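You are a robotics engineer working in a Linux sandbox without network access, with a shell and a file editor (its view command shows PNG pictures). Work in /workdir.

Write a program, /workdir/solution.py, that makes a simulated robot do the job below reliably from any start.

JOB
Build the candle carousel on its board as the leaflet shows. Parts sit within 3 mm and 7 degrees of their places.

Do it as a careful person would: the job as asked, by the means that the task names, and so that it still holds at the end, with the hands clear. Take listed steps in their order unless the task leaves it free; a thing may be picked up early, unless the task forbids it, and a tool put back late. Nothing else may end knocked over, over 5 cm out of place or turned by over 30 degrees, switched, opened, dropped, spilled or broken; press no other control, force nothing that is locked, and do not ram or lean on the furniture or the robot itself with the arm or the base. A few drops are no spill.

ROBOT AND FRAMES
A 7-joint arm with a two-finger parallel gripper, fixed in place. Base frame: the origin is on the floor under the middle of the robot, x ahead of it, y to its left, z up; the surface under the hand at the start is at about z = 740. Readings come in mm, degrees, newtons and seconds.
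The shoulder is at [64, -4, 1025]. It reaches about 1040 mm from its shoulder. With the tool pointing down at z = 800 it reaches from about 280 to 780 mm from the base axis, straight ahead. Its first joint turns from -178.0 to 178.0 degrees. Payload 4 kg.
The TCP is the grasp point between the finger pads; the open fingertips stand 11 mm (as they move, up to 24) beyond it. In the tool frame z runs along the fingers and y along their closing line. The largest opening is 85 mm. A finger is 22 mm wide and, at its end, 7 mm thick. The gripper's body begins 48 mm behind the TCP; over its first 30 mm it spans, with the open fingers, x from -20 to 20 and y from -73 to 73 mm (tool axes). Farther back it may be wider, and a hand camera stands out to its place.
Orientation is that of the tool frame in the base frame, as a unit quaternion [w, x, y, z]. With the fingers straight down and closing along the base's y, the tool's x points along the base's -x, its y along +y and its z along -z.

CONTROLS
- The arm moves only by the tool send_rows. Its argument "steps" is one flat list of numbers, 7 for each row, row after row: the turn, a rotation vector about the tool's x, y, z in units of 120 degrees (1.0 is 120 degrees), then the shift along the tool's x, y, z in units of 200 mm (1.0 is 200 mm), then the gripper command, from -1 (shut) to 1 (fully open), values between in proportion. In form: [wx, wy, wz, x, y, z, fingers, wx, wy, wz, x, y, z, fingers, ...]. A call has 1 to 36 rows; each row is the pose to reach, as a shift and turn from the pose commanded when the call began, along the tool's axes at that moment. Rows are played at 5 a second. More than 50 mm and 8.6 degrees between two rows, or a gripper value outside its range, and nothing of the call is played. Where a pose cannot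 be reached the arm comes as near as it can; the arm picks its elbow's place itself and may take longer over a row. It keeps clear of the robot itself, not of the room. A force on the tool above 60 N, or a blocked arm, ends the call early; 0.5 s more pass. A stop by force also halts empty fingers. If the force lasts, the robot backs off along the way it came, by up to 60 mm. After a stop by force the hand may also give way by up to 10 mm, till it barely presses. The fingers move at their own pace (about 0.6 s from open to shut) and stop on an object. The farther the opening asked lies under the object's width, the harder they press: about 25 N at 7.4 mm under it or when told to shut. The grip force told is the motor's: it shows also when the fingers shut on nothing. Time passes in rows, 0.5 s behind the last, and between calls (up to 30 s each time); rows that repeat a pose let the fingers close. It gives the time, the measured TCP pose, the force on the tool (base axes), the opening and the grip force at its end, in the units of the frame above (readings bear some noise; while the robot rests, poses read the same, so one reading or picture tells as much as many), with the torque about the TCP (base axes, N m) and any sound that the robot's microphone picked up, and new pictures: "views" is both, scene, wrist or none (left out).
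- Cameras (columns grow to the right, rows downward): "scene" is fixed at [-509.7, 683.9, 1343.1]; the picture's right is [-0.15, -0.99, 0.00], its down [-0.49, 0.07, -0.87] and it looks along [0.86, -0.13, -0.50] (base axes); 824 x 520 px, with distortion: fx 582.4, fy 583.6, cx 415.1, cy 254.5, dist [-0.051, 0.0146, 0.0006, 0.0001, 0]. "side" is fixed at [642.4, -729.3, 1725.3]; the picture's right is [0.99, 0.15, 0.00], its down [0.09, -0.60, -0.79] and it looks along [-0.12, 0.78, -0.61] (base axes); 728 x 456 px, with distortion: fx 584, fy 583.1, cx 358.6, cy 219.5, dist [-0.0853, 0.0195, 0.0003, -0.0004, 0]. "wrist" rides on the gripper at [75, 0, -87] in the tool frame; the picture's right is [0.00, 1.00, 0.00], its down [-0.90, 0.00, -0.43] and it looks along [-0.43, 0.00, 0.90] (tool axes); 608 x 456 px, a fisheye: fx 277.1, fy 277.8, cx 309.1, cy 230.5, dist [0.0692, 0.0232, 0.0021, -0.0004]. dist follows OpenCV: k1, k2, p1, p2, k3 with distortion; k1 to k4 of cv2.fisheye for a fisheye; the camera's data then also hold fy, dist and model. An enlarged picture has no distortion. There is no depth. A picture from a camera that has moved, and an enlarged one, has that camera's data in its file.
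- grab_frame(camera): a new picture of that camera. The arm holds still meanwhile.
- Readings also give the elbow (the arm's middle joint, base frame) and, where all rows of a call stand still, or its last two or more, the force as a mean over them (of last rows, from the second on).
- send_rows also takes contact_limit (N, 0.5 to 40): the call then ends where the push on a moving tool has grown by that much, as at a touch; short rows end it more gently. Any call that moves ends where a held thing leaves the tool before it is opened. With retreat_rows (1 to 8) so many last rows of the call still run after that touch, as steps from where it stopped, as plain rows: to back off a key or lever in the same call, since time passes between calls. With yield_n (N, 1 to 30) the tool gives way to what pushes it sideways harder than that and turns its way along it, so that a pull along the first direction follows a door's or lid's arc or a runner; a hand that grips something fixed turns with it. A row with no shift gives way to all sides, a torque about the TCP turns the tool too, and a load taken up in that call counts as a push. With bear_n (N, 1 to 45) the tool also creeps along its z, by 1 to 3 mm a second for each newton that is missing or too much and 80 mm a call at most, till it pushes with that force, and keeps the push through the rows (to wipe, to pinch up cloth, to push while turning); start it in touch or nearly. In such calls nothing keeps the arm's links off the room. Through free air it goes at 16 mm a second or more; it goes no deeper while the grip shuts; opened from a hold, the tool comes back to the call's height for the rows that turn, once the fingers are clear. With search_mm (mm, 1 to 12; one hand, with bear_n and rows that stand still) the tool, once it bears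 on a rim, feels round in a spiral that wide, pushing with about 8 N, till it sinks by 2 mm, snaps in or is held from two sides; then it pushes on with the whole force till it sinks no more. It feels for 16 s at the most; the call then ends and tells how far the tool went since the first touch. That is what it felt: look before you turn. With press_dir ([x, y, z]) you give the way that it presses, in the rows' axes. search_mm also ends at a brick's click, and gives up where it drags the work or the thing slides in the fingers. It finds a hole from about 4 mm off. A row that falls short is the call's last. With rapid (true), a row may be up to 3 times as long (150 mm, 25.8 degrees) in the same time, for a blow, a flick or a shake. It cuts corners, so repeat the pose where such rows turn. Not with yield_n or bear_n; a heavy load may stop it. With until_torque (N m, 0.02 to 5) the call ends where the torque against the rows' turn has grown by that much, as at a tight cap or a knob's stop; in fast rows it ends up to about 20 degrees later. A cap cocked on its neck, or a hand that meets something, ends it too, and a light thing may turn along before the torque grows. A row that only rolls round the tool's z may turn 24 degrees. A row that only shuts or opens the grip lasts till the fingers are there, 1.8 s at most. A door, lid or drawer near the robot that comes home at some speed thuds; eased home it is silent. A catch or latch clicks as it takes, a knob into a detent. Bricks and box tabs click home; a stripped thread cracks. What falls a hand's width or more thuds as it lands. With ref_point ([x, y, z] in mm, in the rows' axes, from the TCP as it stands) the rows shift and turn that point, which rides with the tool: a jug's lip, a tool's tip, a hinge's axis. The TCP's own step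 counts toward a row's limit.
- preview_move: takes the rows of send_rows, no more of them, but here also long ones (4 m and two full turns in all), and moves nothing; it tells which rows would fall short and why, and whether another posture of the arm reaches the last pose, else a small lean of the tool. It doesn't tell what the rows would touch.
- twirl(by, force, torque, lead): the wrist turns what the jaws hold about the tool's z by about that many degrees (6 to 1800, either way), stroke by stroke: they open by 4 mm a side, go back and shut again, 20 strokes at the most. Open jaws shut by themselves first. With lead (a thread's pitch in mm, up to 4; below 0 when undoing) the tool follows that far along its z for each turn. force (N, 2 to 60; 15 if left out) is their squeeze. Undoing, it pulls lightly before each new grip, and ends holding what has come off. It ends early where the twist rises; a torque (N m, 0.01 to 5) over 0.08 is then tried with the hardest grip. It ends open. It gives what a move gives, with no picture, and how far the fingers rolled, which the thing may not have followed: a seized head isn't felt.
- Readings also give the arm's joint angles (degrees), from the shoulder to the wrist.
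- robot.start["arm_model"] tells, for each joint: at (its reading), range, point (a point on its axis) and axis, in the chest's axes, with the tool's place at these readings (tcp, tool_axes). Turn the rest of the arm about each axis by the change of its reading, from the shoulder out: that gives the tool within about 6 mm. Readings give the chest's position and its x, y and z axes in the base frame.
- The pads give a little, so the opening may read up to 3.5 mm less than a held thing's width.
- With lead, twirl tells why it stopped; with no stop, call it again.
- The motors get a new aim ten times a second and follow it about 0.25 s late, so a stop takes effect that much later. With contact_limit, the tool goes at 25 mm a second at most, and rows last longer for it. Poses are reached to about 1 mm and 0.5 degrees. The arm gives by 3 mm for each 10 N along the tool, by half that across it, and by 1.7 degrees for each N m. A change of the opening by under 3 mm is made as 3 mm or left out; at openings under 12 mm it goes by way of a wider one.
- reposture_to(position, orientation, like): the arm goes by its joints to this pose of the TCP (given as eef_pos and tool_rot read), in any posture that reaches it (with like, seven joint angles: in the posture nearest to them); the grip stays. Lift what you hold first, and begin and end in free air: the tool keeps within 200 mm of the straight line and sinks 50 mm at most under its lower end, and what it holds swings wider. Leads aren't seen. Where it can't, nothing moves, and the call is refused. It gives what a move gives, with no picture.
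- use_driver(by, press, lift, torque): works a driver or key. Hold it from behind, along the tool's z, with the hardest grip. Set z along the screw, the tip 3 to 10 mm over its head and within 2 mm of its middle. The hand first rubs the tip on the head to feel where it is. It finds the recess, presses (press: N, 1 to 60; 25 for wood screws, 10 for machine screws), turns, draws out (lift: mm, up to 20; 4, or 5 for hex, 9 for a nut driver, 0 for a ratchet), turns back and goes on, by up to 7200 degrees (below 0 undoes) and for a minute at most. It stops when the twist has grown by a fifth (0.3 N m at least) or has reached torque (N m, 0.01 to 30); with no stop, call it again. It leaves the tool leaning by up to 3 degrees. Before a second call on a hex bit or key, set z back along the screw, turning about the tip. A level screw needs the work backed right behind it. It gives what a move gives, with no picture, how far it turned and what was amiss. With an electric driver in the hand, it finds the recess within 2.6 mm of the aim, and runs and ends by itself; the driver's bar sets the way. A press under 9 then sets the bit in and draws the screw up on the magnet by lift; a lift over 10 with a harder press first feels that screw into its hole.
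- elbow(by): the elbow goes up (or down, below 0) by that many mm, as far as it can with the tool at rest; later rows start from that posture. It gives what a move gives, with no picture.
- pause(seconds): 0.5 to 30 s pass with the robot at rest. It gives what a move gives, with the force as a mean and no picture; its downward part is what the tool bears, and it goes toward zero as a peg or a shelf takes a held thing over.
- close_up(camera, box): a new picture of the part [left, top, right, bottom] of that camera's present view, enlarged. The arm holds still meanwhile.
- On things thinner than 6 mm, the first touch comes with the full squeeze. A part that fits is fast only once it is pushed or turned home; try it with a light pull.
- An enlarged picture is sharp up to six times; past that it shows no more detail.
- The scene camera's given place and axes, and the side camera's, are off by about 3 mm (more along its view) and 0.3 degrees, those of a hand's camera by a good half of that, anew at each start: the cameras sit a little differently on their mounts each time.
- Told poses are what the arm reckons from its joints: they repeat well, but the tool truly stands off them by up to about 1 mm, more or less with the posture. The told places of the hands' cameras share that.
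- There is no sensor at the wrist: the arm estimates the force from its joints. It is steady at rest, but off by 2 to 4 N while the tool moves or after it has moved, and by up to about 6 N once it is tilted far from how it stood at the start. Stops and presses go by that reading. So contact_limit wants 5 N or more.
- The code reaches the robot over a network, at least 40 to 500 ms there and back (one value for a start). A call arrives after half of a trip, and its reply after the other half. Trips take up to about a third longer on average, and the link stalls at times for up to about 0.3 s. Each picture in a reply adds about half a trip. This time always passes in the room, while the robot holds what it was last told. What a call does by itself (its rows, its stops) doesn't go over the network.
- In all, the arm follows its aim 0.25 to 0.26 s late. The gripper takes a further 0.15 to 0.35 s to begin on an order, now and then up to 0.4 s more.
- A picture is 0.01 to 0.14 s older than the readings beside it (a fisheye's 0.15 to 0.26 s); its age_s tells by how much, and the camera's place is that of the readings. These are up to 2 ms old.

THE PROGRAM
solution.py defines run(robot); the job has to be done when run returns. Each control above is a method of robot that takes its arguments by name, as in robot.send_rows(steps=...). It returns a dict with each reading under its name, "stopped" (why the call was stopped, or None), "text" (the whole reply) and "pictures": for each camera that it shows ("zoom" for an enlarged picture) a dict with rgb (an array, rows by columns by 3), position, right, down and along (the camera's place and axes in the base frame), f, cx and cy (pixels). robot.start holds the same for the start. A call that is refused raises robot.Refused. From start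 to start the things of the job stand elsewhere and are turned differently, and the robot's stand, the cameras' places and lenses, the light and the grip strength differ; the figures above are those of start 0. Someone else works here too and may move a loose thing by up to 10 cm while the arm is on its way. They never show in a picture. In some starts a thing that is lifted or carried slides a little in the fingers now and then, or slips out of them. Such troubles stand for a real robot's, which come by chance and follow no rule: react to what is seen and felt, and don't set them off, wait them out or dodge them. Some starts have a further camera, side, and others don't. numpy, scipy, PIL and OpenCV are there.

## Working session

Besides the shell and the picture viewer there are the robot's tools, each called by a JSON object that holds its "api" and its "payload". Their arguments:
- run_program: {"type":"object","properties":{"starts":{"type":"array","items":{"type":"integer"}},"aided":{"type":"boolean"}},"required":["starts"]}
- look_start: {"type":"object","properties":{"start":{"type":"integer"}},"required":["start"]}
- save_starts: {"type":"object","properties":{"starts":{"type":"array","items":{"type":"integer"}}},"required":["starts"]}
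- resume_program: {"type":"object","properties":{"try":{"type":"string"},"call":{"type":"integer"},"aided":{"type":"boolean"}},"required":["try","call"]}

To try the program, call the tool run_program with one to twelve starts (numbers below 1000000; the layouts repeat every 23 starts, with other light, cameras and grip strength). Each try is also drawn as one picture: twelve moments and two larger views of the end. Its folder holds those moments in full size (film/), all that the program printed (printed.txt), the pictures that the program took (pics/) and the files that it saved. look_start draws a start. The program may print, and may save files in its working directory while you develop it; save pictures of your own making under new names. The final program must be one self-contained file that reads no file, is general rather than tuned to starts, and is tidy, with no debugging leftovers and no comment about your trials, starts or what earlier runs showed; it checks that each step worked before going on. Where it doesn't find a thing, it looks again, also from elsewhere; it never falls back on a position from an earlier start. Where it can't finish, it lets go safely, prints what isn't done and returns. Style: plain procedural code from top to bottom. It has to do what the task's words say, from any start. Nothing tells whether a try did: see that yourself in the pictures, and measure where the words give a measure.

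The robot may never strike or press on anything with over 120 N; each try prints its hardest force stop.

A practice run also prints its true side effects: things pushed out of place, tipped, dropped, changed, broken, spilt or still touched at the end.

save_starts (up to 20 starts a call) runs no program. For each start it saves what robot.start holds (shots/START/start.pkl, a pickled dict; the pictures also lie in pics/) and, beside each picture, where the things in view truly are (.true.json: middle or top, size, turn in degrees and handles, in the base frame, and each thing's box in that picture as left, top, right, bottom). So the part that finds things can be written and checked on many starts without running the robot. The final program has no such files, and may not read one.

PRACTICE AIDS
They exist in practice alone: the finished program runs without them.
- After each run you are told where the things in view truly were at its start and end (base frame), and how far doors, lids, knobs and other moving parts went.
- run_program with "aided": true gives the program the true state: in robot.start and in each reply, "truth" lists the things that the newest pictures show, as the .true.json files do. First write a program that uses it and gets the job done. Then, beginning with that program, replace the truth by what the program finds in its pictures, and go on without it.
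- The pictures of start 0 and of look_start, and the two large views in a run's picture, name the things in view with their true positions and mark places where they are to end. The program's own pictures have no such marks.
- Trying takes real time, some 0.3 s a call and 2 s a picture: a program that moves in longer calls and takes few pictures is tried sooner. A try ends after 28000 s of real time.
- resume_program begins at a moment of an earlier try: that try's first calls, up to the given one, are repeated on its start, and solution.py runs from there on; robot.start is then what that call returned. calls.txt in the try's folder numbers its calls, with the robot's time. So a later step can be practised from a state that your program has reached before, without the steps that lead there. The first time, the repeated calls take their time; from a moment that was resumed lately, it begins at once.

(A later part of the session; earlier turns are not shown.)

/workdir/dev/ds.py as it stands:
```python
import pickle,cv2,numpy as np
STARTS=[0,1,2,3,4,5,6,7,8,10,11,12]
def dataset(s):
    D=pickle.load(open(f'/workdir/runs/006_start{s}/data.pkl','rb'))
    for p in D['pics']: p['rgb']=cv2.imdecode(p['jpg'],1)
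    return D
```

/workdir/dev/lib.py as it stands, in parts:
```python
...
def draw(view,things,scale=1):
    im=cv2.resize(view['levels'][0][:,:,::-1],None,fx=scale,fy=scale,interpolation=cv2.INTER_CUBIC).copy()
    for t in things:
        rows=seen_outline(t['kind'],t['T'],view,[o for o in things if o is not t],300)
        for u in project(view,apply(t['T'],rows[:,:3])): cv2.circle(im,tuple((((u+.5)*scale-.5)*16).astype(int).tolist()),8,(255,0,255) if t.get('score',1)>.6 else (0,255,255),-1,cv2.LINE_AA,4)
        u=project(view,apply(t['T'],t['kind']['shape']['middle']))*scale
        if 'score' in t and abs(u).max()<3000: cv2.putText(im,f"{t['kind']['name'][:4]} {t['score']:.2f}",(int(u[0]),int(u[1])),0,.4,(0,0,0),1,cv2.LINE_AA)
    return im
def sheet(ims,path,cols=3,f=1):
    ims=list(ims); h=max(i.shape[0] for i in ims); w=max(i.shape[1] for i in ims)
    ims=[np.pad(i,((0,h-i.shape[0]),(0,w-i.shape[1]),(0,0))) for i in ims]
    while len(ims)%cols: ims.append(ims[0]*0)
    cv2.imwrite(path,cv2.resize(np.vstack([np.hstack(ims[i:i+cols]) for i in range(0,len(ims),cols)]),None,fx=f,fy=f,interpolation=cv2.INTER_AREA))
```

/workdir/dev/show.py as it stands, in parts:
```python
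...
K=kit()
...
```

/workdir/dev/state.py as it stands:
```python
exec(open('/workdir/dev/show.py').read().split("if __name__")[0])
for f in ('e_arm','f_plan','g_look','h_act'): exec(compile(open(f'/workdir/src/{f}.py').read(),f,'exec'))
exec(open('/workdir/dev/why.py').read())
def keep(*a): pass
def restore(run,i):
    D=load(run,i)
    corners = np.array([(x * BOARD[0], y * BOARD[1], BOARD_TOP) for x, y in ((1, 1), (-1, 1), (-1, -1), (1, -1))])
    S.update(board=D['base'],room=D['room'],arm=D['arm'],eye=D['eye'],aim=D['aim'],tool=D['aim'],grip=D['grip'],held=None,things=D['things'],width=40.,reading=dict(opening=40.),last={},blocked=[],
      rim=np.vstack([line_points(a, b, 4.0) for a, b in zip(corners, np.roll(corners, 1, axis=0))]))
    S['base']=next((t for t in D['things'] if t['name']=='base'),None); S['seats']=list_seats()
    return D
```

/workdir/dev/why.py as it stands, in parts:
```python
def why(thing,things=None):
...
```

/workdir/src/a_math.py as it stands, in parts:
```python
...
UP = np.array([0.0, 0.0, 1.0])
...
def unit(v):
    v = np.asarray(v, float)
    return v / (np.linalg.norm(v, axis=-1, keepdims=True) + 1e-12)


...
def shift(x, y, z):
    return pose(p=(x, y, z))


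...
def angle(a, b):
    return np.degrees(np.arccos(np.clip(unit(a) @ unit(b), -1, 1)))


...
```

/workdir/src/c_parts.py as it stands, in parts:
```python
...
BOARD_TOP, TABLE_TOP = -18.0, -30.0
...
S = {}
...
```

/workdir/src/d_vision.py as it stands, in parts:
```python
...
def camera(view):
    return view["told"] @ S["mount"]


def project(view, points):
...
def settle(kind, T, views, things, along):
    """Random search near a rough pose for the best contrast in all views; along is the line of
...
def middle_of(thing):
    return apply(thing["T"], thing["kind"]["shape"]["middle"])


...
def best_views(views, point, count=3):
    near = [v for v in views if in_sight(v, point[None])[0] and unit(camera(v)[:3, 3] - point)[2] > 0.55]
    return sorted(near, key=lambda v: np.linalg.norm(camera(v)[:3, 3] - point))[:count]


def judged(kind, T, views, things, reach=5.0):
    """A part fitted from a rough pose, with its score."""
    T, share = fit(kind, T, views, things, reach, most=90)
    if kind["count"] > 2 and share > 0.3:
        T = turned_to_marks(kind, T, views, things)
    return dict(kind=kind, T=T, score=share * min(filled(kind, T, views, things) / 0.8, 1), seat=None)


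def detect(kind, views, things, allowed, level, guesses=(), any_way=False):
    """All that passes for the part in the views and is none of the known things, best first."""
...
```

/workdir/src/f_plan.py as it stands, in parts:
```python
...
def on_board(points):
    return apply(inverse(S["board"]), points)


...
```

```bash
cd /workdir && for s in 1; do echo "##### $s"; dev/lg 011_start$s | awk '/seat hub go 1/{p=1} p' | grep -v "^last look" | cut -c1-140 | tail -48; done; echo "##### 3"; dev/lg 011_start3 | grep -v "^last look" | cut -c1-140 | tail -32
```

```text
##### 1
not in its place vane [-196.47 -41.22 -1.78] 1 #162
TROUBLE the vane is not where it was seen
=== seat vane go 4 t 1439.7 cpu 163.22
inspect vane [-216.87 83.36 -1.01] tilt 2.73 score 0.94 0.94 moved 1.24 #163
plan vane 1.82 (0.8, 0.56, 0.46) spare 10.0 tilts 13.3 14.52 tcp in part [6.28 0. 31.74]
held vane score 0.82 (0.0,) tip moved [0.02 -0.21 0.3 ] [0.29 -0.17 0.64] #165
built hub share 0.94 moved [-0.14 -0.44 -0.21] [0.14 0.02 2.65] yaw 37.41 at [-0.5 -0.09 167.44] tilt 0.59 #166
held vane score 0.54 (0.0,) tip moved [-0.03 0.07 0.06] [-0.24 -0.21 -0.02] #167
insert vane (0.0, 0.0) height -0.95 force [-1.0, 1.5, 5.5] side [0.08 1.09]
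seated vane score 0.79 off 5.18 [2.18 -1.04 4.59] tilt 5.79 yaw 37.92 #168
seated vane score 0.71 off 2.02 [1.85 -0.74 0.34] tilt 3.55 yaw 38.02 #169
=== seat vane go 1 t 1507.3 cpu 166.31
inspect vane [-340.99 -81.56 -7.05] tilt 80.24 score 0.88 0.91 moved 1.42 #170
plan vane 8.35 (1.3, 1.95, 5.09) spare 10.0 tilts 21.4 49.51 tcp in part [11.85 -24.83 6. ]
held vane score 0.91 (0.0,) tip moved [0.11 -0.12 1.2 ] [-0.95 -1.55 -0.56] #172
held vane score 0.58 (0.0,) tip moved [-0.03 0.04 0.14] [-0.11 0.11 -0.06] #173
laid vane 0.48
=== seat vane go 2 t 1560.2 cpu 177.2
inspect vane [-323.09 -84.87 -11.25] tilt 35.88 score 0.88 0.89 moved 3.0 #174
plan vane 1.89 (0.61, 0.9, 0.38) spare 10.0 tilts 35.88 0.59 tcp in part [13. 0. 29.15]
held vane score 0.92 (0.0,) tip moved [0.62 -0.34 1.34] [1.07 0.4 -0.14] #176
built hub share 0.79 moved [-1.26 -0.9 0.1 ] [0.3 -0.42 -7.64] yaw 29.77 at [-0.75 -1.61 167.53] tilt 1.08 #177
built hub share 0.66 moved [-0.24 -0.22 -0.08] [-0.2 -0.11 7.3 ] yaw 85.07 at [-0.77 -1.94 167.46] tilt 1.03 #178
built hub share 0.78 moved [-0.47 -0.19 0.06] [0.18 -0.08 7.21] yaw 47.27 at [-0.97 -2.4 167.52] tilt 1.22 #179
held vane score 0.79 (0.0,) tip moved [-0.22 0.14 -1.27] [-0.73 -0.49 0.16] #180
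insert vane (0.0, 0.0) height 12.4 force [-0.9, 1.1, 0.9] side [-0.45 1.82]
built hub share 0.84 moved [0.52 0.32 -0.15] [0.04 -0.06 -4.82] yaw 30.45 at [-0.82 -1.81 167.37] tilt 1.28 #181
built hub share 0.85 moved [-0.07 -0.1 0.07] [0.09 0.24 -8.11] yaw 28.34 at [-0.8 -1.92 167.43] tilt 1.18 #182
held vane score 0.95 (0.0,) tip moved [0.02 0.09 -0.18] [-0.29 -0.09 -0.05] #183
insert vane (0.0, 0.0) height 12.29 force [-1.5, 1.9, 1.7] side [1.92 1.64]
built hub share 0.84 moved [0.01 0.38 -0.08] [-0.2 -0.07 -0.14] yaw 37.2 at [-1.06 -1.64 167.35] tilt 1.1 #184
built hub share 0.82 moved [-0.11 -0.15 -0.2 ] [-0.03 0.03 -5.03] yaw 32.17 at [-1.04 -1.83 167.15] tilt 1.05 #185
built hub share 0.85 moved [-0.03 0.28 -0.03] [0.19 0.12 -7.8 ] yaw 27.37 at [-1.25 -1.66 167.12] tilt 1.06 #186
held vane score 0.92 (0.0,) tip moved [-0.12 0.05 -0.36] [-0.36 -0.7 0.01] #187
insert vane (1.8, 0.0) height 12.88 force [0.4, 1.6, 0.3] side [0.7 1.49]
built hub share 0.86 moved [0.33 0.05 0.05] [-0.16 0.08 -0.12] yaw 36.25 at [-1.05 -1.39 167.17] tilt 0.91 #188
built hub share 0.86 moved [-0.21 -0.19 -0.01] [-0.12 -0.06 -0.06] yaw 39.2 at [-1.07 -1.67 167.16] tilt 0.91 #189
held vane score 0.87 (0.0,) tip moved [-0.05 0.04 -0.1 ] [-0.27 -0.38 -0.02] #190
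insert vane (-1.8, 0.0) height 12.53 force [-0.9, 0.9, 1.3] side [-0.34 1.67]
built hub share 0.86 moved [-0.3 0.11 -0.03] [-0.12 -0.07 -0.07] yaw 36.13 at [-1.35 -1.8 167.13] tilt 0.93 #191
held vane score 0.93 (0.0,) tip moved [0. 0.05 -0.08] [-0.3 -0.18 -0.03] #192
insert vane (0.0, 1.8) height -0.91 force [-1.6, 1.4, 4.5] side [0.46 1.09]
seated vane score 0.94 off 0.87 [-0.04 -0.56 -0.67] tilt 0.97 yaw 36.9 #193
=== seat vane go 1 t 1702.5 cpu 192.53
inspect vane [-192.15 -18.8 -6.76] tilt 80.3 score 0.86 0.88 moved 7.85 #194
plan vane 7.02 (1.3, 0.47, 5.25) spare 10.0 tilts 23.25 49.51 tcp in part [11.85 -24.83 6. ]
held vane score 0.93 (0.0,) tip moved [0.02 -0.2 0.21] [0.32 0.2 -0.72] #196
TROUBLE the hand was stopped on its way
##### 3
laid tree 0.35
=== seat tree go 3 t 544.4 cpu 127.27
inspect tree [239.84 56.51 -0.28] tilt 78.21 score 0.92 0.94 moved 5.05 #55
plan tree 4.17 (1.01, 2.66, 0.5) spare 10.0 tilts 49.47 29.93 tcp in part [-13.69 0. 50.21]
held tree score 0.88 (0.0,) tip moved [-0.45 -0.11 0.29] [0.39 -0.57 -0.2 ] #57
TROUBLE the hand was stopped on its way
built base share 0.89 moved [-0.97 0.29 -0.68] [0. 0. 0.05] yaw 0.43 at [0.19 0.7 -0.73] tilt 0.02 #58
seated tealight score 0.96 off 0.42 [-0.14 0.41 -0.19] tilt 0.64 yaw -0.42 #59
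seated tealight score 0.96 off 0.55 [0.17 0.69 0.04] tilt 1.07 yaw -0.13 #60
seated tealight score 0.96 off 0.25 [-0.15 0.06 -0.16] tilt 0.34 yaw -0.21 #61
seated tealight score 0.96 off 0.46 [0.2 -0.13 -0.34] tilt 0.45 yaw -0.27 #62
built turntable share 0.94 moved [-0.11 0.29 -0.9 ] [0.02 -0.1 0.81] yaw 28.24 at [-0.11 0.59 -11.62] tilt 0.11 #63
seated turntable score 0.96 off 0.52 [-0.41 0.11 -0.38] tilt 0.15 yaw -2.28 #64
seated tree score 0.94 off 0.51 [0.43 -0.17 -0.41] tilt 0.3 yaw -0.47 #65
=== seat tree go 4 t 582.1 cpu 131.68
inspect tree [109.38 -111.23 -6.91] tilt 96.08 score 0.87 0.87 moved 2.52 #66
plan tree 4.23 (1.22, 0.66, 2.36) spare 10.0 tilts 36.08 59.94 tcp in part [20.42 0. 42.52]
held tree score 0.74 (0.0,) tip moved [-0.06 0.24 -0.2 ] [-0.03 -0.97 -0.09] #68
built turntable share 0.87 moved [-0.31 0.45 1.11] [-0.16 0.16 8.09] yaw 24.33 at [-0.55 0.28 -10.52] tilt 0.13 #69
held tree score 0.65 (6.0,) tip moved [-0.51 0.01 0.55] [0.02 -0.33 -0.07] #70
insert tree (0.0, 0.0) height 4.25 force [-2.7, 0.5, 4.2] side [0.32 0.17]
built turntable share 0.9 moved [0.26 -0.32 0.54] [0.04 -0.16 7.34] yaw 25.67 at [-0.23 0.54 -9.97] tilt 0.14 #71
held tree score 0.67 (0.0,) tip moved [0.1 -0.1 0.11] [0.05 0.2 0.08] #72
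insert tree (0.0, 0.0) height -3.73 force [-2.2, 2.6, 2.3] side [0.15 0.82]
seated tree score 0.77 off 0.51 [0.04 0.42 -0.04] tilt 0.41 yaw -0.17 #73
=== seat tree go 1 t 642.1 cpu 135.22 #74
=== seat tree go 2 t 657.9 cpu 137.04
inspect tree [269.1 82.28 -5.34] tilt 96.4 score 0.86 0.87 moved 0.97 #75
TROUBLE no grip on the tree
=== seat tree go 3 t 670.5 cpu 144.61
inspect tree [269. 82.18 -5.98] tilt 96.12 score 0.85 0.88 moved 0.8 #76
TROUBLE no grip on the tree
```

View /workdir/runs/011_start3/film.png

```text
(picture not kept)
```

```bash
cd /workdir && for s in 0 1 3 5 7 11; do echo "## $s"; grep -B3 "TROUBLE the hand was stopped\|TROUBLE the tealight could\|TROUBLE something lies\|TROUBLE no room" runs/011_start$s/log.txt | grep -v "kept" | cut -c1-330; done; cat dev/why.py; grep -n "not in its place" runs/011_start*/log.txt | head -20
```

```text
## 0
## 1
   aim error [-0.4  0.1  0.7] 0.09 3 {}
reading 122.1 [167.8  291.31 811.6 ] [0.5, 0.5, -0.1] 35.3 0.0 [70.1, 29.7, -17.9, 126.8, 39.3, 37.7, -48.7] stopped in row 7: the held thing left the tool; the commanded pose is now the measured one ['stopped in row 7: the held thing left the tool; the commanded pose is now the measured one']
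   aim error [-0.2  0.8 -1. ] 0.22 9 {}
TROUBLE the tealight could not be lifted
--
   aim error [-0.2 -0.1  0.6] 0.2 5 {}
built hub share 0.26 moved [-4.31 -0.84 -0.21] [-0.08 -0.02  1.96] yaw 40.35 at [ -2.31  -1.43 167.45] tilt 0.42
TROUBLE no room to set the vane in as it is held
--
insert vane (1.8, 0.0) height 14.32 force [0.3, 0.3, 0.2] side [ 0.44 -0.35]
reading 1410.9 [ 364.3   303.51 1007.8 ] [0.5, 0.9, -1.1] 10.1 31.3 [61.0, 29.3, 26.0, 78.4, -9.5, 88.2, 18.5] None []
   aim error [-1.   0.3 -0.2] 0.3 6 {}
TROUBLE no room to set the vane in as it is held
--
travel [212.53 482.83 814.69] [ 82.2  532.13 807.89] 807.89 [108.84  65.48   0.    62.1   38.82  87.34 -47.38]
reading 1740.5 [173.   503.81 808.4 ] [-0.7, 2.9, -0.5] 0.0 25.4 [88.1, 54.0, -9.5, 76.9, 36.5, 72.1, -3.9] stopped in row 5: the held thing left the tool; the commanded pose is now the measured one ['stopped in row 5: the held thing left the tool; the commanded pose is now the measured one']
   aim error [ 90.8 -28.3   0.5] 40.64 14 {}
TROUBLE the hand was stopped on its way
## 3
   aim error [ 0.1 -0.2  8. ] 0.5 7 {'contact_limit': 6.0}
reading 434.9 [354.67 201.76 818.7 ] [-0.7, -0.3, -0.7] 6.1 19.0 [49.8, 39.0, -18.8, 120.7, 58.5, 56.2, 20.2] None []
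   aim error [0.6 0.  1.3] 0.26 6 {}
TROUBLE something lies where the spindle was to be laid
--
   aim error [ 0.3  0.5 13.2] 0.19 8 {'contact_limit': 6.0}
reading 449.8 [376.57 221.86 820.1 ] [0.5, -0.1, -2.8] 6.1 19.2 [10.0, 42.2, -3.1, 105.0, -32.6, 57.8, -33.6] None []
   aim error [0.  0.6 5.1] 0.26 6 {}
TROUBLE something lies where the spindle was to be laid
--
travel [ 507.97 -291.01  814.86] [487.23 -13.   872.58] 964.86 [ 2.05 47.35  0.   74.92  5.45 86.64  8.6 ]
reading 570.1 [ 508.47 -291.24  945.4 ] [-0.4, 0.1, -2.2] 0.0 17.5 [-56.1, 51.3, -1.3, 65.2, -40.4, 92.1, 111.4] stopped in row 7: the held thing left the tool; the commanded pose is now the measured one ['heard: thud', 'stopped in row 7: the held thing left the tool; the commanded pose is now the measured one']
   aim error [  21.2 -278.2   72.8] 82.63 30 {}
TROUBLE the hand was stopped on its way
## 5
## 7
## 11
def why(thing,things=None):
    kind=thing['kind']; gs=grips_of(kind); starts=spread_out(kind,taken_as(thing))[0]
    cloud=obstacles(things or others(thing),middle_of(thing))
    T=np.concatenate([starts@g['G'] for g in gs]); W=np.repeat([g['width'] for g in gs],len(starts))
    tilt=np.degrees(np.arccos(np.clip(-T[:,2,2],-1,1))); m=tilt<PICK_TILT; T,W,tilt=T[m],W[m],tilt[m]
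    e=np.min([ease(A) for A in (T,T@shift(0,0,-BACK),moved(T,30*UP))],0)
    g=np.zeros(len(T))
    for w in set(W): g[W==w]=ground_gap(T[W==w],swept_boxes(w,5,BACK))
    ok=np.flatnonzero((e>0)&(g>.8))
    h=np.array([hand_gap(T[k],swept_boxes(W[k],5,BACK),cloud) for k in ok[::len(ok)//300+1]])
    c=cloud_of(thing)
    print(kind['name'],'at',on_board(middle_of(thing)),'r',round(np.linalg.norm((middle_of(thing)-S['arm']['shoulder'])[:2])),'up',thing['T'][2,:3].round(2),'low',round((c[:,2]-ground(c)).min(),1),'n',len(T),'ease ok',(e>0).sum(),'max',e.max().round(),'ground ok',(g>.8).sum(),'both',len(ok),'hand max',h.max(initial=-99).round(1),(h>.8).sum(),'of',len(h))
    if len(ok) and (h>.8).sum()<len(h)*.1:
        from collections import Counter
        C=Counter(); srcs=[(t['kind']['name']+str(on_board(middle_of(t))[:2].round()),cloud_of(t)) for t in others(thing)]+[('room',S['room']),('rim',apply(S['base']['T'],S['rim']))]
        for k in ok[::len(ok)//100+1]:
            C[tuple(n for n,c in srcs if hand_gap(T[k],swept_boxes(W[k],5,BACK),c)<.8)]+=1
        print('      ',C.most_common(5))
runs/011_start1/log.txt:1693:not in its place vane [-196.47  -41.22   -1.78] 1
```

```bash
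cd /workdir && dev/lg 011_start3 | grep -v "^last look" | cut -c1-150 | sed -n '1,200p' | awk '/seat tree go 1/{p=1} p' | head -42
```

```text
=== seat tree go 1 t 336.6 cpu 68.87
inspect tree [367.57 67.87 20.44] tilt 0.1 score 0.86 0.85 moved 1.99 #38
plan tree 0.88 (0.76, 0.01, 0.11) spare 10.0 tilts 0.1 0.07 tcp in part [-0. 0. 55.59]
held tree score 0.75 (0.0,) tip moved [0.38 -0.22 0.48] [1.03 0.34 -0.02] #40
built turntable share 0.92 moved [0.09 -0.69 0.45] [0.01 0. -2.79] yaw 27.58 at [1.39 1.87 -9.44] tilt 0.08 #41
held tree score 0.86 (0.0,) tip moved [0.16 -0.56 -0.04] [0.5 0.11 -0.01] #42
insert tree (0.0, 0.0) height -2.95 force [0.2, -2.0, 2.8] side [0.37 -0.53]
seated tree score 0.7 off 0.57 [-0.76 0.2 0.16] tilt 0.46 yaw 0.05 #43
=== seat tree go 1 t 374.9 cpu 71.2
inspect spindle [197.05 130.7 13.83] tilt 102.95 score 0.88 0.89 moved 1.03 #44
plan spindle 6.09 (2.13, 0.53, 3.43) spare 10.0 tilts 17.05 36.56 tcp in part [-20.01 0. 63.45]
held spindle score 0.88 (0.0,) tip moved [0.2 0.56 0.28] [0.15 -0.02 0.28] #46
held spindle score 0.93 (0.0,) tip moved [0.25 -0.1 0.27] [-0.07 -0.35 -0.08] #47
TROUBLE something lies where the spindle was to be laid
held spindle score 0.68 (0.0,) tip moved [0.15 -0.25 0.59] [-0.07 -1.02 -0.16] #48
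TROUBLE something lies where the spindle was to be laid
held spindle score 0.79 (7.0,) tip moved [-4.15 0.03 -7.78] [0.05 7. 0.09] #49
laid spindle -0.13
=== seat tree go 2 t 468.1 cpu 94.92
inspect tree [241.05 55.11 -0.39] tilt 78.94 score 0.9 0.9 moved 1.19 #50
inspect tree [263.31 81.2 4.2 ] tilt 63.4 score 0.86 0.85 moved 1.16 #51
plan tree 6.66 (0.76, 1.58, 4.33) spare 10.0 tilts 30.27 6.46 tcp in part [17.79 0. 36.5 ]
held tree score 0.79 (0.0,) tip moved [0.1 0.29 -0.17] [-0. 0.33 -0.25] #53
held tree score 0.86 (0.0,) tip moved [0.01 0.02 0.03] [-0. 0.15 -0.03] #54
laid tree 0.35
=== seat tree go 3 t 544.4 cpu 127.27
inspect tree [239.84 56.51 -0.28] tilt 78.21 score 0.92 0.94 moved 5.05 #55
plan tree 4.17 (1.01, 2.66, 0.5) spare 10.0 tilts 49.47 29.93 tcp in part [-13.69 0. 50.21]
held tree score 0.88 (0.0,) tip moved [-0.45 -0.11 0.29] [0.39 -0.57 -0.2 ] #57
TROUBLE the hand was stopped on its way
built base share 0.89 moved [-0.97 0.29 -0.68] [0. 0. 0.05] yaw 0.43 at [0.19 0.7 -0.73] tilt 0.02 #58
seated tealight score 0.96 off 0.42 [-0.14 0.41 -0.19] tilt 0.64 yaw -0.42 #59
seated tealight score 0.96 off 0.55 [0.17 0.69 0.04] tilt 1.07 yaw -0.13 #60
seated tealight score 0.96 off 0.25 [-0.15 0.06 -0.16] tilt 0.34 yaw -0.21 #61
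seated tealight score 0.96 off 0.46 [0.2 -0.13 -0.34] tilt 0.45 yaw -0.27 #62
built turntable share 0.94 moved [-0.11 0.29 -0.9 ] [0.02 -0.1 0.81] yaw 28.24 at [-0.11 0.59 -11.62] tilt 0.11 #63
seated turntable score 0.96 off 0.52 [-0.41 0.11 -0.38] tilt 0.15 yaw -2.28 #64
seated tree score 0.94 off 0.51 [0.43 -0.17 -0.41] tilt 0.3 yaw -0.47 #65
=== seat tree go 4 t 582.1 cpu 131.68
inspect tree [109.38 -111.23 -6.91] tilt 96.08 score 0.87 0.87 moved 2.52 #66
plan tree 4.23 (1.22, 0.66, 2.36) spare 10.0 tilts 36.08 59.94 tcp in part [20.42 0. 42.52]
held tree score 0.74 (0.0,) tip moved [-0.06 0.24 -0.2 ] [-0.03 -0.97 -0.09] #68
```

```bash
cd /workdir && python dev/show.py 011_start3 44 47 48 49 76 c=4 f=0.6; awk '/kept 47/{p=1} /kept 49/{p=0} p' runs/011_start3/log.txt | cut -c1-260
cat > /tmp/a.py <<'E'
exec(open('/workdir/dev/state.py').read())
D=restore('011_start3',76)
for t in S['things']: print(t['name'],on_board(middle_of(t)),round(t['score'],2),t['seated'])
th=S['things'][-1]
why(th)
E
python /tmp/a.py
```

```text
   kept 47 held
reading 429.9 [354.17 201.96 802.2 ] [1.0, 0.5, 0.6] 6.1 19.8 [51.0, 41.5, -17.7, 121.1, 60.7, 54.9, 16.9] None []
   aim error [ 0.1  0.2 -0.2] 0.25 4 {}
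   lined up [0.01 0.3 ]
reading 431.7 [354.47 201.36 788.7 ] [1.5, 0.2, 6.1] 6.1 19.8 [51.9, 43.6, -16.7, 121.3, 62.5, 53.8, 14.2] None []
   aim error [ 0.4 -0.4  1.3] 0.5 6 {'contact_limit': 9.0}
reading 433.1 [354.17 201.56 788.7 ] [0.6, -0.3, 1.1] 6.1 19.7 [51.9, 43.6, -16.8, 121.3, 62.4, 53.8, 14.3] stopped in row 4: the force on the tool changed by as much as was asked; the commanded pose now lies on the row's line, as far along as the tool got ["s
   aim error [ 0.1 -0.2  8. ] 0.5 7 {'contact_limit': 6.0}
reading 434.9 [354.67 201.76 818.7 ] [-0.7, -0.3, -0.7] 6.1 19.0 [49.8, 39.0, -18.8, 120.7, 58.5, 56.2, 20.2] None []
   aim error [0.6 0.  1.3] 0.26 6 {}
TROUBLE something lies where the spindle was to be laid
travel [354.03 201.74 817.4 ] [376.81 221.52 806.87] 856.87 [ 11.55  44.3    0.   104.77 -35.38  58.35 -30.13]
reading 440.2 [331.57 200.96 839.7 ] [-2.2, -0.2, -1.5] 6.1 19.3 [16.2, 37.8, -4.9, 105.4, -18.1, 62.2, -26.7] None []
   aim error [0.  0.4 1.1] 0.43 22 {}
reading 443.0 [376.87 221.86 807.9 ] [-1.4, 0.4, -0.2] 6.1 19.4 [9.4, 44.3, -3.4, 104.7, -33.1, 57.2, -32.4] None []
   aim error [0.1 0.3 1. ] 0.03 11 {}
held spindle score 0.68 (0.0,) tip moved [ 0.15 -0.25  0.59] [-0.07 -1.02 -0.16]
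   kept 48 held
reading 444.9 [376.37 221.46 801.7 ] [-0.4, 1.2, 1.3] 6.1 20.0 [9.8, 44.4, -3.4, 105.4, -33.2, 55.6, -32.2] None []
   aim error [-0.2  0.2  1.4] 0.16 4 {}
   lined up [-0.1  -0.05]
reading 446.7 [376.67 221.76 789.7 ] [-2.9, -0.3, 7.6] 6.1 19.7 [9.6, 46.0, -3.6, 105.4, -33.6, 54.2, -31.2] None []
   aim error [0.1 0.5 4.7] 0.28 6 {'contact_limit': 9.0}
reading 448.1 [376.87 221.76 789.5 ] [-1.0, 0.1, 0.5] 6.1 19.0 [9.6, 46.0, -3.6, 105.4, -33.6, 54.2, -31.3] stopped in row 4: the force on the tool changed by as much as was asked; the commanded pose now lies on the row's line, as far along as the tool got ["s
   aim error [ 0.3  0.5 13.2] 0.19 8 {'contact_limit': 6.0}
reading 449.8 [376.57 221.86 820.1 ] [0.5, -0.1, -2.8] 6.1 19.2 [10.0, 42.2, -3.1, 105.0, -32.6, 57.8, -33.6] None []
   aim error [0.  0.6 5.1] 0.26 6 {}
TROUBLE something lies where the spindle was to be laid
travel [376.54 221.3  815.01] [595.9  -29.54 806.31] 931.31 [15.39 52.49  0.   82.43 38.92 62.07 50.6 ]
reading 457.9 [595.77 -29.44 810.9 ] [0.4, -0.6, 0.4] 6.1 20.1 [11.2, 52.6, -7.8, 81.9, 44.5, 66.0, 47.1] None []
   aim error [-0.1  0.1  4.6] 0.27 35 {}
held spindle score 0.79 (7.0,) tip moved [-4.15  0.03 -7.78] [0.05 7.   0.09]
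base [ 0.19  0.7  -9.73] 1 False
racks [-22.   13.5  -7. ] 1 False
post [235.53 115.57  62.13] 0.95 False
post [170.94 115.38  62.71] 0.94 False
tealight [-49.44 -49.67   2.27] 0.91 True
tealight [49.81 51.07  2.27] 0.9 True
tealight [-50.18  50.32   2.27] 0.91 True
tealight [ 50.56 -48.93   2.27] 0.91 True
tree [27.44 13.77 44.1 ] 0.86 True
tree [-25.75  17.8   44.02] 0.87 True
turntable [-0.27  0.49 13.53] 0.97 True
beam [203.81 -91.73 -12.88] 0.98 False
spindle [ 13.58 140.39  -5.85] 0.88 False
vane [-170.65   83.23   -1.22] 0.98 False
vane [-308.63   82.38   -0.96] 0.98 False
vane [-216.75   82.92   -1.26] 0.97 False
vane [-354.55   82.28   -0.76] 0.97 False
vane [-307.91  -25.66   -7.41] 0.96 False
vane [-124.47   83.28   -1.28] 0.96 False
tree [269.    82.18  -5.98] 0.85 False
tree at [269.    82.18  -5.98] r 569 up [ 0.99 -0.06 -0.11] low 0.6 n 3577 ease ok 1736 max 47.0 ground ok 313 both 223 hand max -2.7 0 of 223
       [(('racks[-22.  14.]', 'post[236. 116.]'), 41), (('racks[-22.  14.]',), 20), (('racks[-22.  14.]', 'post[236. 116.]', 'post[171. 115.]'), 14)]
```

View /workdir/v/s.png

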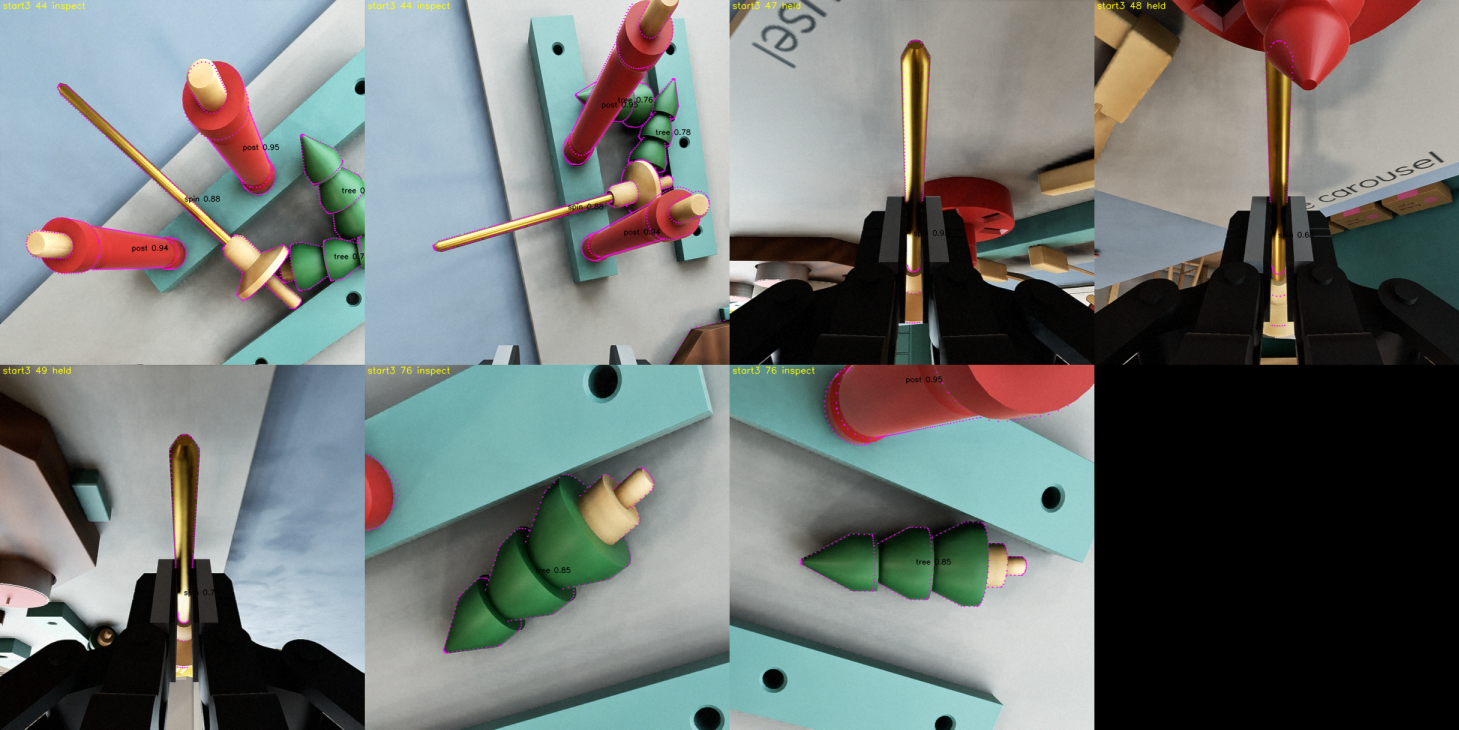

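```bash
cd /workdir && grep -n "^found" runs/011_start*/log.txt | grep -v "vane\|tealight" | cut -c1-220 | sed 's/array//g; s/np.float64//g; s/  */ /g' | head -50; grep "try hub" runs/011_start3/log.txt | head -20; cat dev/t_det.py dev/t_plan.py
```

```text
runs/011_start0/log.txt:54:found hub False [(([-152., -24., 8.]), (0.92))]
runs/011_start0/log.txt:72:found post False [(([171., 116., 61.]), (0.94)), (([235., 116., 62.]), (0.92))]
runs/011_start0/log.txt:113:found tree False [(([463., 2., -19.]), (0.93)), (([157., 228., -20.]), (0.92)), (([301., 61., -1.]), (0.85))]
runs/011_start0/log.txt:163:found turntable False [(([ 312., -118., 7.]), (0.88))]
runs/011_start0/log.txt:199:found beam False [(([185., -75., -12.]), (0.98))]
runs/011_start0/log.txt:270:found spindle False [(([322., 161., -13.]), (0.94)), (([372., 139., -12.]), (0.67))]
runs/011_start1/log.txt:54:found hub False [(([-157., -31., 9.]), (0.89))]
runs/011_start1/log.txt:77:found post False [(([171., 115., 64.]), (0.9)), (([236., 115., 62.]), (0.88))]
runs/011_start1/log.txt:104:found tree False [(([341., -1., 17.]), (0.97)), (([310., 51., 17.]), (0.93)), (([185., 242., -19.]), (0.88))]
runs/011_start1/log.txt:176:found turntable False [(([ 273., -147., 8.]), (0.79))]
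runs/011_start1/log.txt:208:found beam False [(([186., -75., -12.]), (0.97))]
runs/011_start1/log.txt:250:found spindle False [(([259., 253., -17.]), (0.81))]
runs/011_start11/log.txt:51:found hub False [(([-199., -29., 8.]), (0.92))]
runs/011_start11/log.txt:72:found post False [(([236., 115., 62.]), (0.96)), (([171., 115., 61.]), (0.93))]
runs/011_start11/log.txt:91:found tree False [(([269., 183., 5.]), (0.98)), (([279., 86., 17.]), (0.95)), (([177., 250., -20.]), (0.91))]
runs/011_start11/log.txt:163:found turntable False [(([ 324., -142., 7.]), (0.86))]
runs/011_start11/log.txt:182:found beam False [(([159., -95., -13.]), (0.98))]
runs/011_start11/log.txt:225:found spindle False [(([281., -21., -7.]), (0.94))]
runs/011_start3/log.txt:61:found hub False []
runs/011_start3/log.txt:76:found post False [(([236., 116., 62.]), (0.95)), (([171., 115., 63.]), (0.94))]
runs/011_start3/log.txt:116:found tree False [(([368., 68., 19.]), (0.9)), (([263., 81., 3.]), (0.76))]
runs/011_start3/log.txt:143:found turntable False [(([362., -87., 6.]), (0.86))]
runs/011_start3/log.txt:173:found beam False [(([204., -92., -13.]), (0.98))]
runs/011_start3/log.txt:232:found spindle False [(([197., 131., 14.]), (0.92))]
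runs/011_start3/log.txt:324:found hub True []
runs/011_start3/log.txt:340:found tree True [(([241., 55., -0.]), (0.78)), (([251., 57., 15.]), (0.48))]
runs/011_start3/log.txt:986:found tree True [(([269., 82., -6.]), (0.87))]
runs/011_start5/log.txt:60:found hub False [(([-226., -26., 8.]), (0.9))]
runs/011_start5/log.txt:78:found post False [(([171., 115., 63.]), (0.94)), (([235., 115., 62.]), (0.85))]
runs/011_start5/log.txt:110:found tree False [(([328., 60., 18.]), (0.96)), (([167., 158., 18.]), (0.96)), (([273., -21., -2.]), (0.9))]
runs/011_start5/log.txt:182:found turntable False [(([ 270., -100., 7.]), (0.85))]
runs/011_start5/log.txt:213:found beam False [(([186., -75., -13.]), (0.98))]
runs/011_start5/log.txt:275:found spindle False [(([372., 6., -6.]), (0.92))]
runs/011_start7/log.txt:56:found hub False [(([-189., -101., 8.]), (0.92))]
runs/011_start7/log.txt:71:found post False [(([236., 115., 62.]), (0.96)), (([171., 115., 61.]), (0.89))]
runs/011_start7/log.txt:95:found tree False [(([357., 130., 18.]), (0.96)), (([148., -25., 17.]), (0.96)), (([315., 236., -19.]), (0.95))]
runs/011_start7/log.txt:167:found turntable False [(([353., -89., 7.]), (0.86))]
runs/011_start7/log.txt:191:found beam False [(([186., -75., -13.]), (0.98))]
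runs/011_start7/log.txt:262:found spindle False [(([138., 51., -1.]), (0.93))]
   try hub [424. 165. 778.] 0.94 0.52
   try hub [432. 159. 778.] 0.94 0.51
   try hub [421. 151. 776.] 0.93 0.51
   try hub [425. 160. 779.] 0.94 0.53
   try hub [424. 165. 778.] 0.94 0.52
   try hub [432. 159. 778.] 0.94 0.51
   try hub [421. 151. 776.] 0.93 0.51
   try hub [425. 160. 779.] 0.94 0.53
   try hub [406. 186. 782.] 0.6 0.88
   try hub [405. 175. 770.] 0.73 0.84
   try hub [418. 193. 782.] 0.51 0.59
   try hub [439. 144. 782.] 0.34 
   try hub [403. 174. 770.] 0.64 0.87
   try hub [428. 184. 782.] 0.34 
   try hub [411. 191. 782.] 0.61 0.88
   try hub [444. 145. 782.] 0.36 
   try hub [422. 187. 782.] 0.3 
exec(open('/workdir/dev/lib.py').read())
np.set_printoptions(suppress=True,precision=1,linewidth=250)
describe_kit(); K=S['kinds']
COUNT=dict(hub=1,post=2,tealight=4,turntable=1,tree=3,beam=1,spindle=1,vane=6)
ims=[]
for s in ([int(a) for a in sys.argv[1:]] or STARTS):
    D=dataset(s); S['mount']=np.eye(4)
    V=lambda tag:[make_view(p,p['tool'],p['opening']) for p in D['pics'] if p['tag']==tag]
    base=dict(kind=K['base'],T=moved(D['B'],[0,0,769]),seat=0); calibrate(base,V('base')); B=base['T']; vs=V('survey')
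    things=[base,dict(kind=K['racks'],T=B,seat=0)]
    def allowed(X): Y=apply(inverse(B),X); return (abs(Y[:,0]-20)<480)&(Y[:,1]>-205)&(Y[:,1]<300)
    G=dict(post=[B@shift(x,116,-9) for x in(170,235,300)],vane=[B@shift(-125.7-46*k,35,-1.5)@turn('z',90)@turn('y',2) for k in range(6)])
    line=f'{s}: '
    for n,c in COUNT.items():
        t=time.time(); r=detect(K[n],vs,things,allowed,B[2,3]-18,G.get(n,())); things+=r[:c]
        tr=[x['centre'] for x in D['truth'].values() if x['name'].endswith(n)]
        line+=f'{n}[{time.time()-t:.0f}s]'
        for i,x in enumerate(r[:c+1]):
            m=apply(x['T'],K[n]['shape']['middle']); e=min(np.linalg.norm(m-q) for q in tr)
            line+=('|' if i==c else ' ')+f"{x['score']:.2f}"+(f'({e:.0f})' if e>2.5 and not(n=='vane' and e>40) and i<c else '')
        line+=' MISSING'*(c-len(r))+'; '
    print(line,flush=True)
    sheet([draw(v,things[2:])[:300] for v in vs],f'v/det{s}.png',3)
import sys,glob
exec(open('/workdir/dev/lib.py').read())
for f in ('e_arm','f_plan','g_look','h_act'): exec(compile(open(f'/workdir/src/{f}.py').read(),f,'exec'))
np.set_printoptions(suppress=True,precision=1,linewidth=250)
def keep(*a): pass
class Rb: pass
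import os
for s in ([int(a) for a in sys.argv[1:]] or STARTS):
    rb=Rb(); rb.start=pickle.load(open(f'/workdir/shots/{s}/start.pkl','rb')); QUIET=()
    old=S.get('kinds'); prepare(rb)
    if old: S['kinds']=old; S['seats']=list_seats()
    K=S['kinds']; f=f'/tmp/things{s}.pkl'
    if not os.path.exists(f):
        D=dataset(s); V=lambda tag:[make_view(p,p['tool'],p['opening']) for p in D['pics'] if p['tag']==tag]
        base=dict(kind=K['base'],T=moved(D['B'],[0,0,769]),seat=None); calibrate(base,V('base')); vs=V('survey')
        S['base']=base; S['things']=[base,dict(kind=K['racks'],T=base['T'],seat=None)]
        for k in K.values():
            if 'holds' in k: add_found(k,vs,on_table,False,in_racks(k))
        pickle.dump(([dict(t,kind=t['kind']['name']) for t in S['things']],find_leaflet(vs)),open(f,'wb'))
    ts,S['room']=pickle.load(open(f,'rb')); S['things']=[dict(t,kind=K[t['kind']]) for t in ts]; S['base']=S['things'][0]
    S['room']=S['room'][on_board(S['room'])[:,0]<50]
    line=f'{s} leaflet {on_board(S["room"]).min(0) if len(S["room"]) else None}: '
    for seat in S['seats']:
        kind=seat['kind']; t0=time.time()
        if not loose(kind): line+=' MISSING'; continue
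        thing=max(loose(kind),key=lambda t:(not in_the_way(kind,t['T'],t),kind['name']=='tree' and t['T'][2,2]<.7,t['score']))
        def shift_it(thing):
            if not can_take(thing,others(thing)): return '[NO TAKE]'
            for n,targets in enumerate(ways_on(thing,seat_for(thing))):
                p=plan_move(thing,targets,others(thing))
                if p: thing['T']=p['place']@inverse(p['G']); return f"[{thing['kind']['name']} relay{n} {p['cost']:.1f} {np.array(p['parts'])} at {on_board(middle_of(thing))}]"
            return '[NO RELAY]'
        for c in in_the_way(kind,thing['T'],thing): line+=' cover'+shift_it(c)
        for k in range(3):
            p=plan_move(thing,[(goal_of(seat),0.)],others(thing),kind['sink']+15.)
            if p: break
            line+=shift_it(thing)
        line+=f" {kind['name'][:4]} "+(f"{p['cost']:.1f}"+(f"({angle(p['tool'][:3,2],-UP):.0f}/{angle(p['place'][:3,2],-UP):.0f} s{p['spare']:.0f} {np.array(p['parts'])})" if p['cost']>2.2 else '') if p else 'NONE')+(f' {time.time()-t0:.0f}s' if time.time()-t0>1.5 else '')
        thing['T']=goal_of(seat); thing['seat']=seat; seat['thing']=thing
    print(line,flush=True)
print({n:len(k.get('grips',[])) for n,k in K.items()})
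```

```bash
cd /workdir && cat > /tmp/a.py <<'E'
exec(open('/workdir/dev/state.py').read())
D=restore('011_start3',2); print(D['tag'])
vs=D['views']; S['things']=S['things'][:2]
kind=K['hub']
r=detect(kind,vs,S['things'],on_table,S['board'][2,3]+BOARD_TOP)
for t in r: print(on_board(middle_of(t)),t['score'],angle(t['T'][:3,2],UP))
p=np.array([427,166,778.]); near=best_views(vs,p)
T=shift(427,166,752)
j=judged(kind,T,near,S['things']); print(j['score'],j['T'][:3,3],angle(j['T'][:3,2],UP))
T2,sc=settle(kind,shift(424,165,752),near,S['things'],unit(camera(near[0])[:3,3]-p)); print(sc,T2[:3,3],angle(T2[:3,2],UP))
k=judged(kind,T2,near,S['things']); print(k['score'],k['T'][:3,3],angle(k['T'][:3,2],UP))
ims=[]
for th in ([],[j],[k]):
  for v in near:
    u=project(v,p).astype(int); im=draw(v,th); ims.append(cv2.resize(im[max(0,u[1]-50):u[1]+50,max(0,u[0]-50):u[0]+50],(300,300),interpolation=cv2.INTER_CUBIC))
sheet(ims,'/workdir/v/s.png',3,1)
E
python /tmp/a.py; cat dev/lib.py
```

```text
survey
[-207.4   -33.77    7.28] 0.5692122043198268 23.381103520369653
0.549546275422847 [425.55 158.54 753.  ] 7.997014619069739
0.9409555784413512 [425.99 158.57 751.58] 7.400117001486145
0.5174523459076543 [425.92 159.3  752.12] 1.6208839400587474
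import sys,time,pickle
sys.path.insert(0,'/workdir/dev')
VERB=[0]
def log(*a):
    if VERB[0]: print(*[round(float(x),2) if isinstance(x,(float,np.floating)) else x for x in a])
for f in ('a_math','b_shape','c_parts','d_vision'): exec(compile(open(f'/workdir/src/{f}.py').read(),f,'exec'))
from ds import *
S['mount']=np.eye(4); S['grey']=np.float32([180,180,180])
def draw(view,things,scale=1):
    im=cv2.resize(view['levels'][0][:,:,::-1],None,fx=scale,fy=scale,interpolation=cv2.INTER_CUBIC).copy()
    for t in things:
        rows=seen_outline(t['kind'],t['T'],view,[o for o in things if o is not t],300)
        for u in project(view,apply(t['T'],rows[:,:3])): cv2.circle(im,tuple((((u+.5)*scale-.5)*16).astype(int).tolist()),8,(255,0,255) if t.get('score',1)>.6 else (0,255,255),-1,cv2.LINE_AA,4)
        u=project(view,apply(t['T'],t['kind']['shape']['middle']))*scale
        if 'score' in t and abs(u).max()<3000: cv2.putText(im,f"{t['kind']['name'][:4]} {t['score']:.2f}",(int(u[0]),int(u[1])),0,.4,(0,0,0),1,cv2.LINE_AA)
    return im
def sheet(ims,path,cols=3,f=1):
    ims=list(ims); h=max(i.shape[0] for i in ims); w=max(i.shape[1] for i in ims)
    ims=[np.pad(i,((0,h-i.shape[0]),(0,w-i.shape[1]),(0,0))) for i in ims]
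    while len(ims)%cols: ims.append(ims[0]*0)
    cv2.imwrite(path,cv2.resize(np.vstack([np.hstack(ims[i:i+cols]) for i in range(0,len(ims),cols)]),None,fx=f,fy=f,interpolation=cv2.INTER_AREA))
```

View /workdir/v/s.png

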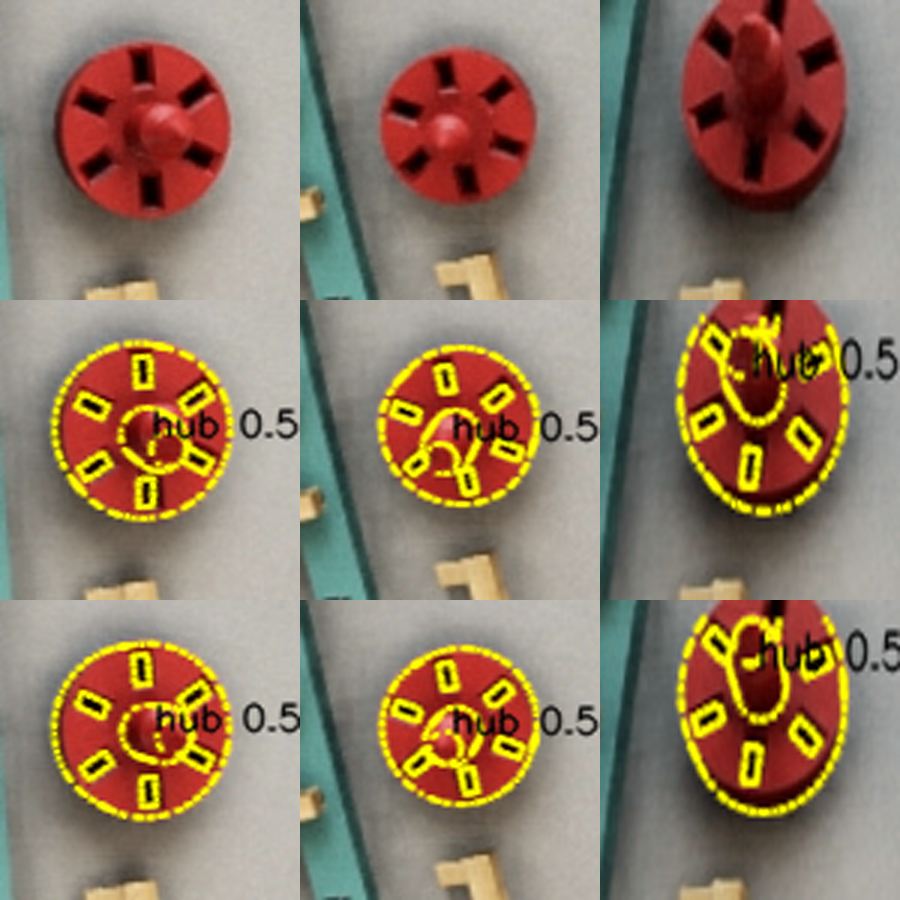

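```bash
cd /workdir && grep "^found tealight\|^found vane" runs/011_start3/log.txt | sed 's/array//g; s/np.float64//g; s/  */ /g' | cut -c1-400; dev/lg 011_start3 | grep -v "^last look" | cut -c1-150 | head -24
```

```text
found tealight False [(([ -27., -176., -15.]), (0.92)), (([-166., -175., -14.]), (0.92)), (([-352., -99., -10.]), (0.91)), (([-357., -177., -13.]), (0.89))]
found vane False [(([-171., 83., -1.]), (0.98)), (([-309., 82., -1.]), (0.98)), (([-217., 83., -1.]), (0.97)), (([-355., 82., -1.]), (0.97)), (([-308., -26., -7.]), (0.96)), (([-124., 83., -1.]), (0.96))]

eye [75.18 0.03 -87.74 0.47 -0.74]
base [456.02 -40.65 770.71] -90.11 0.91 [0.12 1.41 1.58] [-0.07 0.02 0.02] #1 #2
=== seat tealight go 1 t 58.9 cpu 50.77
inspect tealight [-27.06 -176.32 -14.15] tilt 27.25 score 0.9 0.92 moved 1.36 #3
plan tealight 3.48 (0.83, 0.54, 2.11) spare 10.0 tilts 17.75 44.99 tcp in part [-12.57 0. 28.64]
held tealight score 0.88 (0.0,) tip moved [0.14 0.12 0.48] [-0.18 -0.09 0.17] #5
held tealight score 0.24 (0.0,) tip moved [0.05 -0.11 -0.02] [0.08 0.16 -0.08] #6
laid tealight -0.01
=== seat tealight go 2 t 132.5 cpu 58.3
inspect tealight [-165.76 -175.13 -14.35] tilt 29.66 score 0.9 0.92 moved 0.52 #7
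plan tealight 3.1 (1.33, 0.98, 0.79) spare 10.0 tilts 21.95 29.99 tcp in part [-8.52 0. 33.76]
held tealight score 0.9 (0.0,) tip moved [0.15 0.15 0.42] [-0.06 -0.02 0.04] #9
built base share 0.8 moved [0.31 0.19 -0.43] [-0. -0. 0.03] yaw 0.03 at [-0.19 0.31 -0.43] tilt 0.01 #10
held tealight score 0.9 (0.0,) tip moved [0.04 0.03 -0.08] [-0.04 -0.01 0.02] #11
insert tealight (0.0, 0.0) height -2.47 force [-0.9, -0.1, 3.0] side [1.24 0.48]
seated tealight score 0.93 off 0.87 [-0.05 0.76 0.3 ] tilt 0.35 yaw -0.03 #12
=== seat tealight go 1 t 178.6 cpu 59.87
inspect tealight [-353.37 -98.68 -9.35] tilt 0.36 score 0.91 0.93 moved 2.88 #13
plan tealight 0.83 (0.71, 0.01, 0.11) spare 10.0 tilts 0.36 0.01 tcp in part [-0. 0. 32.91]
held tealight score 0.91 (0.0,) tip moved [0.05 0.19 0.54] [-0.15 -0.25 -0. ] #15
built base share 0.86 moved [0.74 0.23 0.31] [0. -0. 0.25] yaw 0.27 at [-0.42 1.05 -0.12] tilt 0.01 #16
held tealight score 0.9 (0.0,) tip moved [0.17 -0.03 0.03] [-0.05 0.12 -0. ] #17
insert tealight (0.0, 0.0) height -1.75 force [-1.5, 0.0, 4.5] side [0.49 0.18]
```

```bash
cd /workdir && sed -n 300,326p runs/011_start3/log.txt | cut -c1-120; cat > /tmp/a.py <<'E'
exec(open('/workdir/dev/state.py').read())
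D=restore('011_start3',2)
vs=D['views']
VERB[0]=1
kind=K['hub']
r=detect(kind,vs,S['things'],on_table,S['board'][2,3]+BOARD_TOP,(),True)
for t in r: print(on_board(middle_of(t)),t['score'],angle(t['T'][:3,2],UP))
E
python /tmp/a.py | tail -25
```

```text
   try vane [433. 226. 767.] 0.42 0.19
   try vane [ 744. -567.  763.] 0.44 0.26
   try vane [505. 174. 763.] 0.41 
   try vane [ 598. -472.  767.] 0.55 0.44
   try vane [583. 137. 767.] 0.44 0.28
   try vane [ 536. -535.  759.] 0.39 
   try vane [506.  87. 763.] 0.45 0.34
   try vane [ 558. -544.  767.] 0.35 
   try vane [580. 143. 767.] 0.43 0.32
   try vane [ 532. -534.  763.] 0.37 
found vane False [(array([-171.,   83.,   -1.]), np.float64(0.98)), (array([-309.,   82.,   -1.]), np.float64(0.98)), (a
   try hub [424. 165. 778.] 0.94 0.52
   try hub [432. 159. 778.] 0.94 0.51
   try hub [421. 151. 776.] 0.93 0.51
   try hub [425. 160. 779.] 0.94 0.53
   try hub [406. 186. 782.] 0.6 0.88
   try hub [405. 175. 770.] 0.73 0.84
   try hub [418. 193. 782.] 0.51 0.59
   try hub [439. 144. 782.] 0.34 
   try hub [403. 174. 770.] 0.64 0.87
   try hub [428. 184. 782.] 0.34 
   try hub [411. 191. 782.] 0.61 0.88
   try hub [444. 145. 782.] 0.36 
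   try hub [422. 187. 782.] 0.3 
found hub True []
   try tree [ 508. -285.  764.] 0.81 0.78
   try tree [ 518. -277.  790.] 0.68 0.48
   try hub [424. 165. 778.] 0.94 0.57
   try hub [432. 159. 778.] 0.94 0.5
   try hub [421. 151. 776.] 0.93 0.51
   try hub [425. 160. 779.] 0.94 0.55
   try hub [406. 186. 782.] 0.6 0.88
   try hub [418. 193. 782.] 0.51 0.57
   try hub [406. 178. 770.] 0.65 0.89
   try hub [404. 184. 782.] 0.64 0.87
   try hub [428. 184. 782.] 0.34 
   try hub [399. 181. 782.] 0.54 0.71
   try hub [447. 151. 782.] 0.34 
   try hub [432. 181. 782.] 0.34 
   try hub [437. 146. 782.] 0.33 
[-205.98  -38.79  -25.15] 0.8893743955632805 146.51995733408447
```

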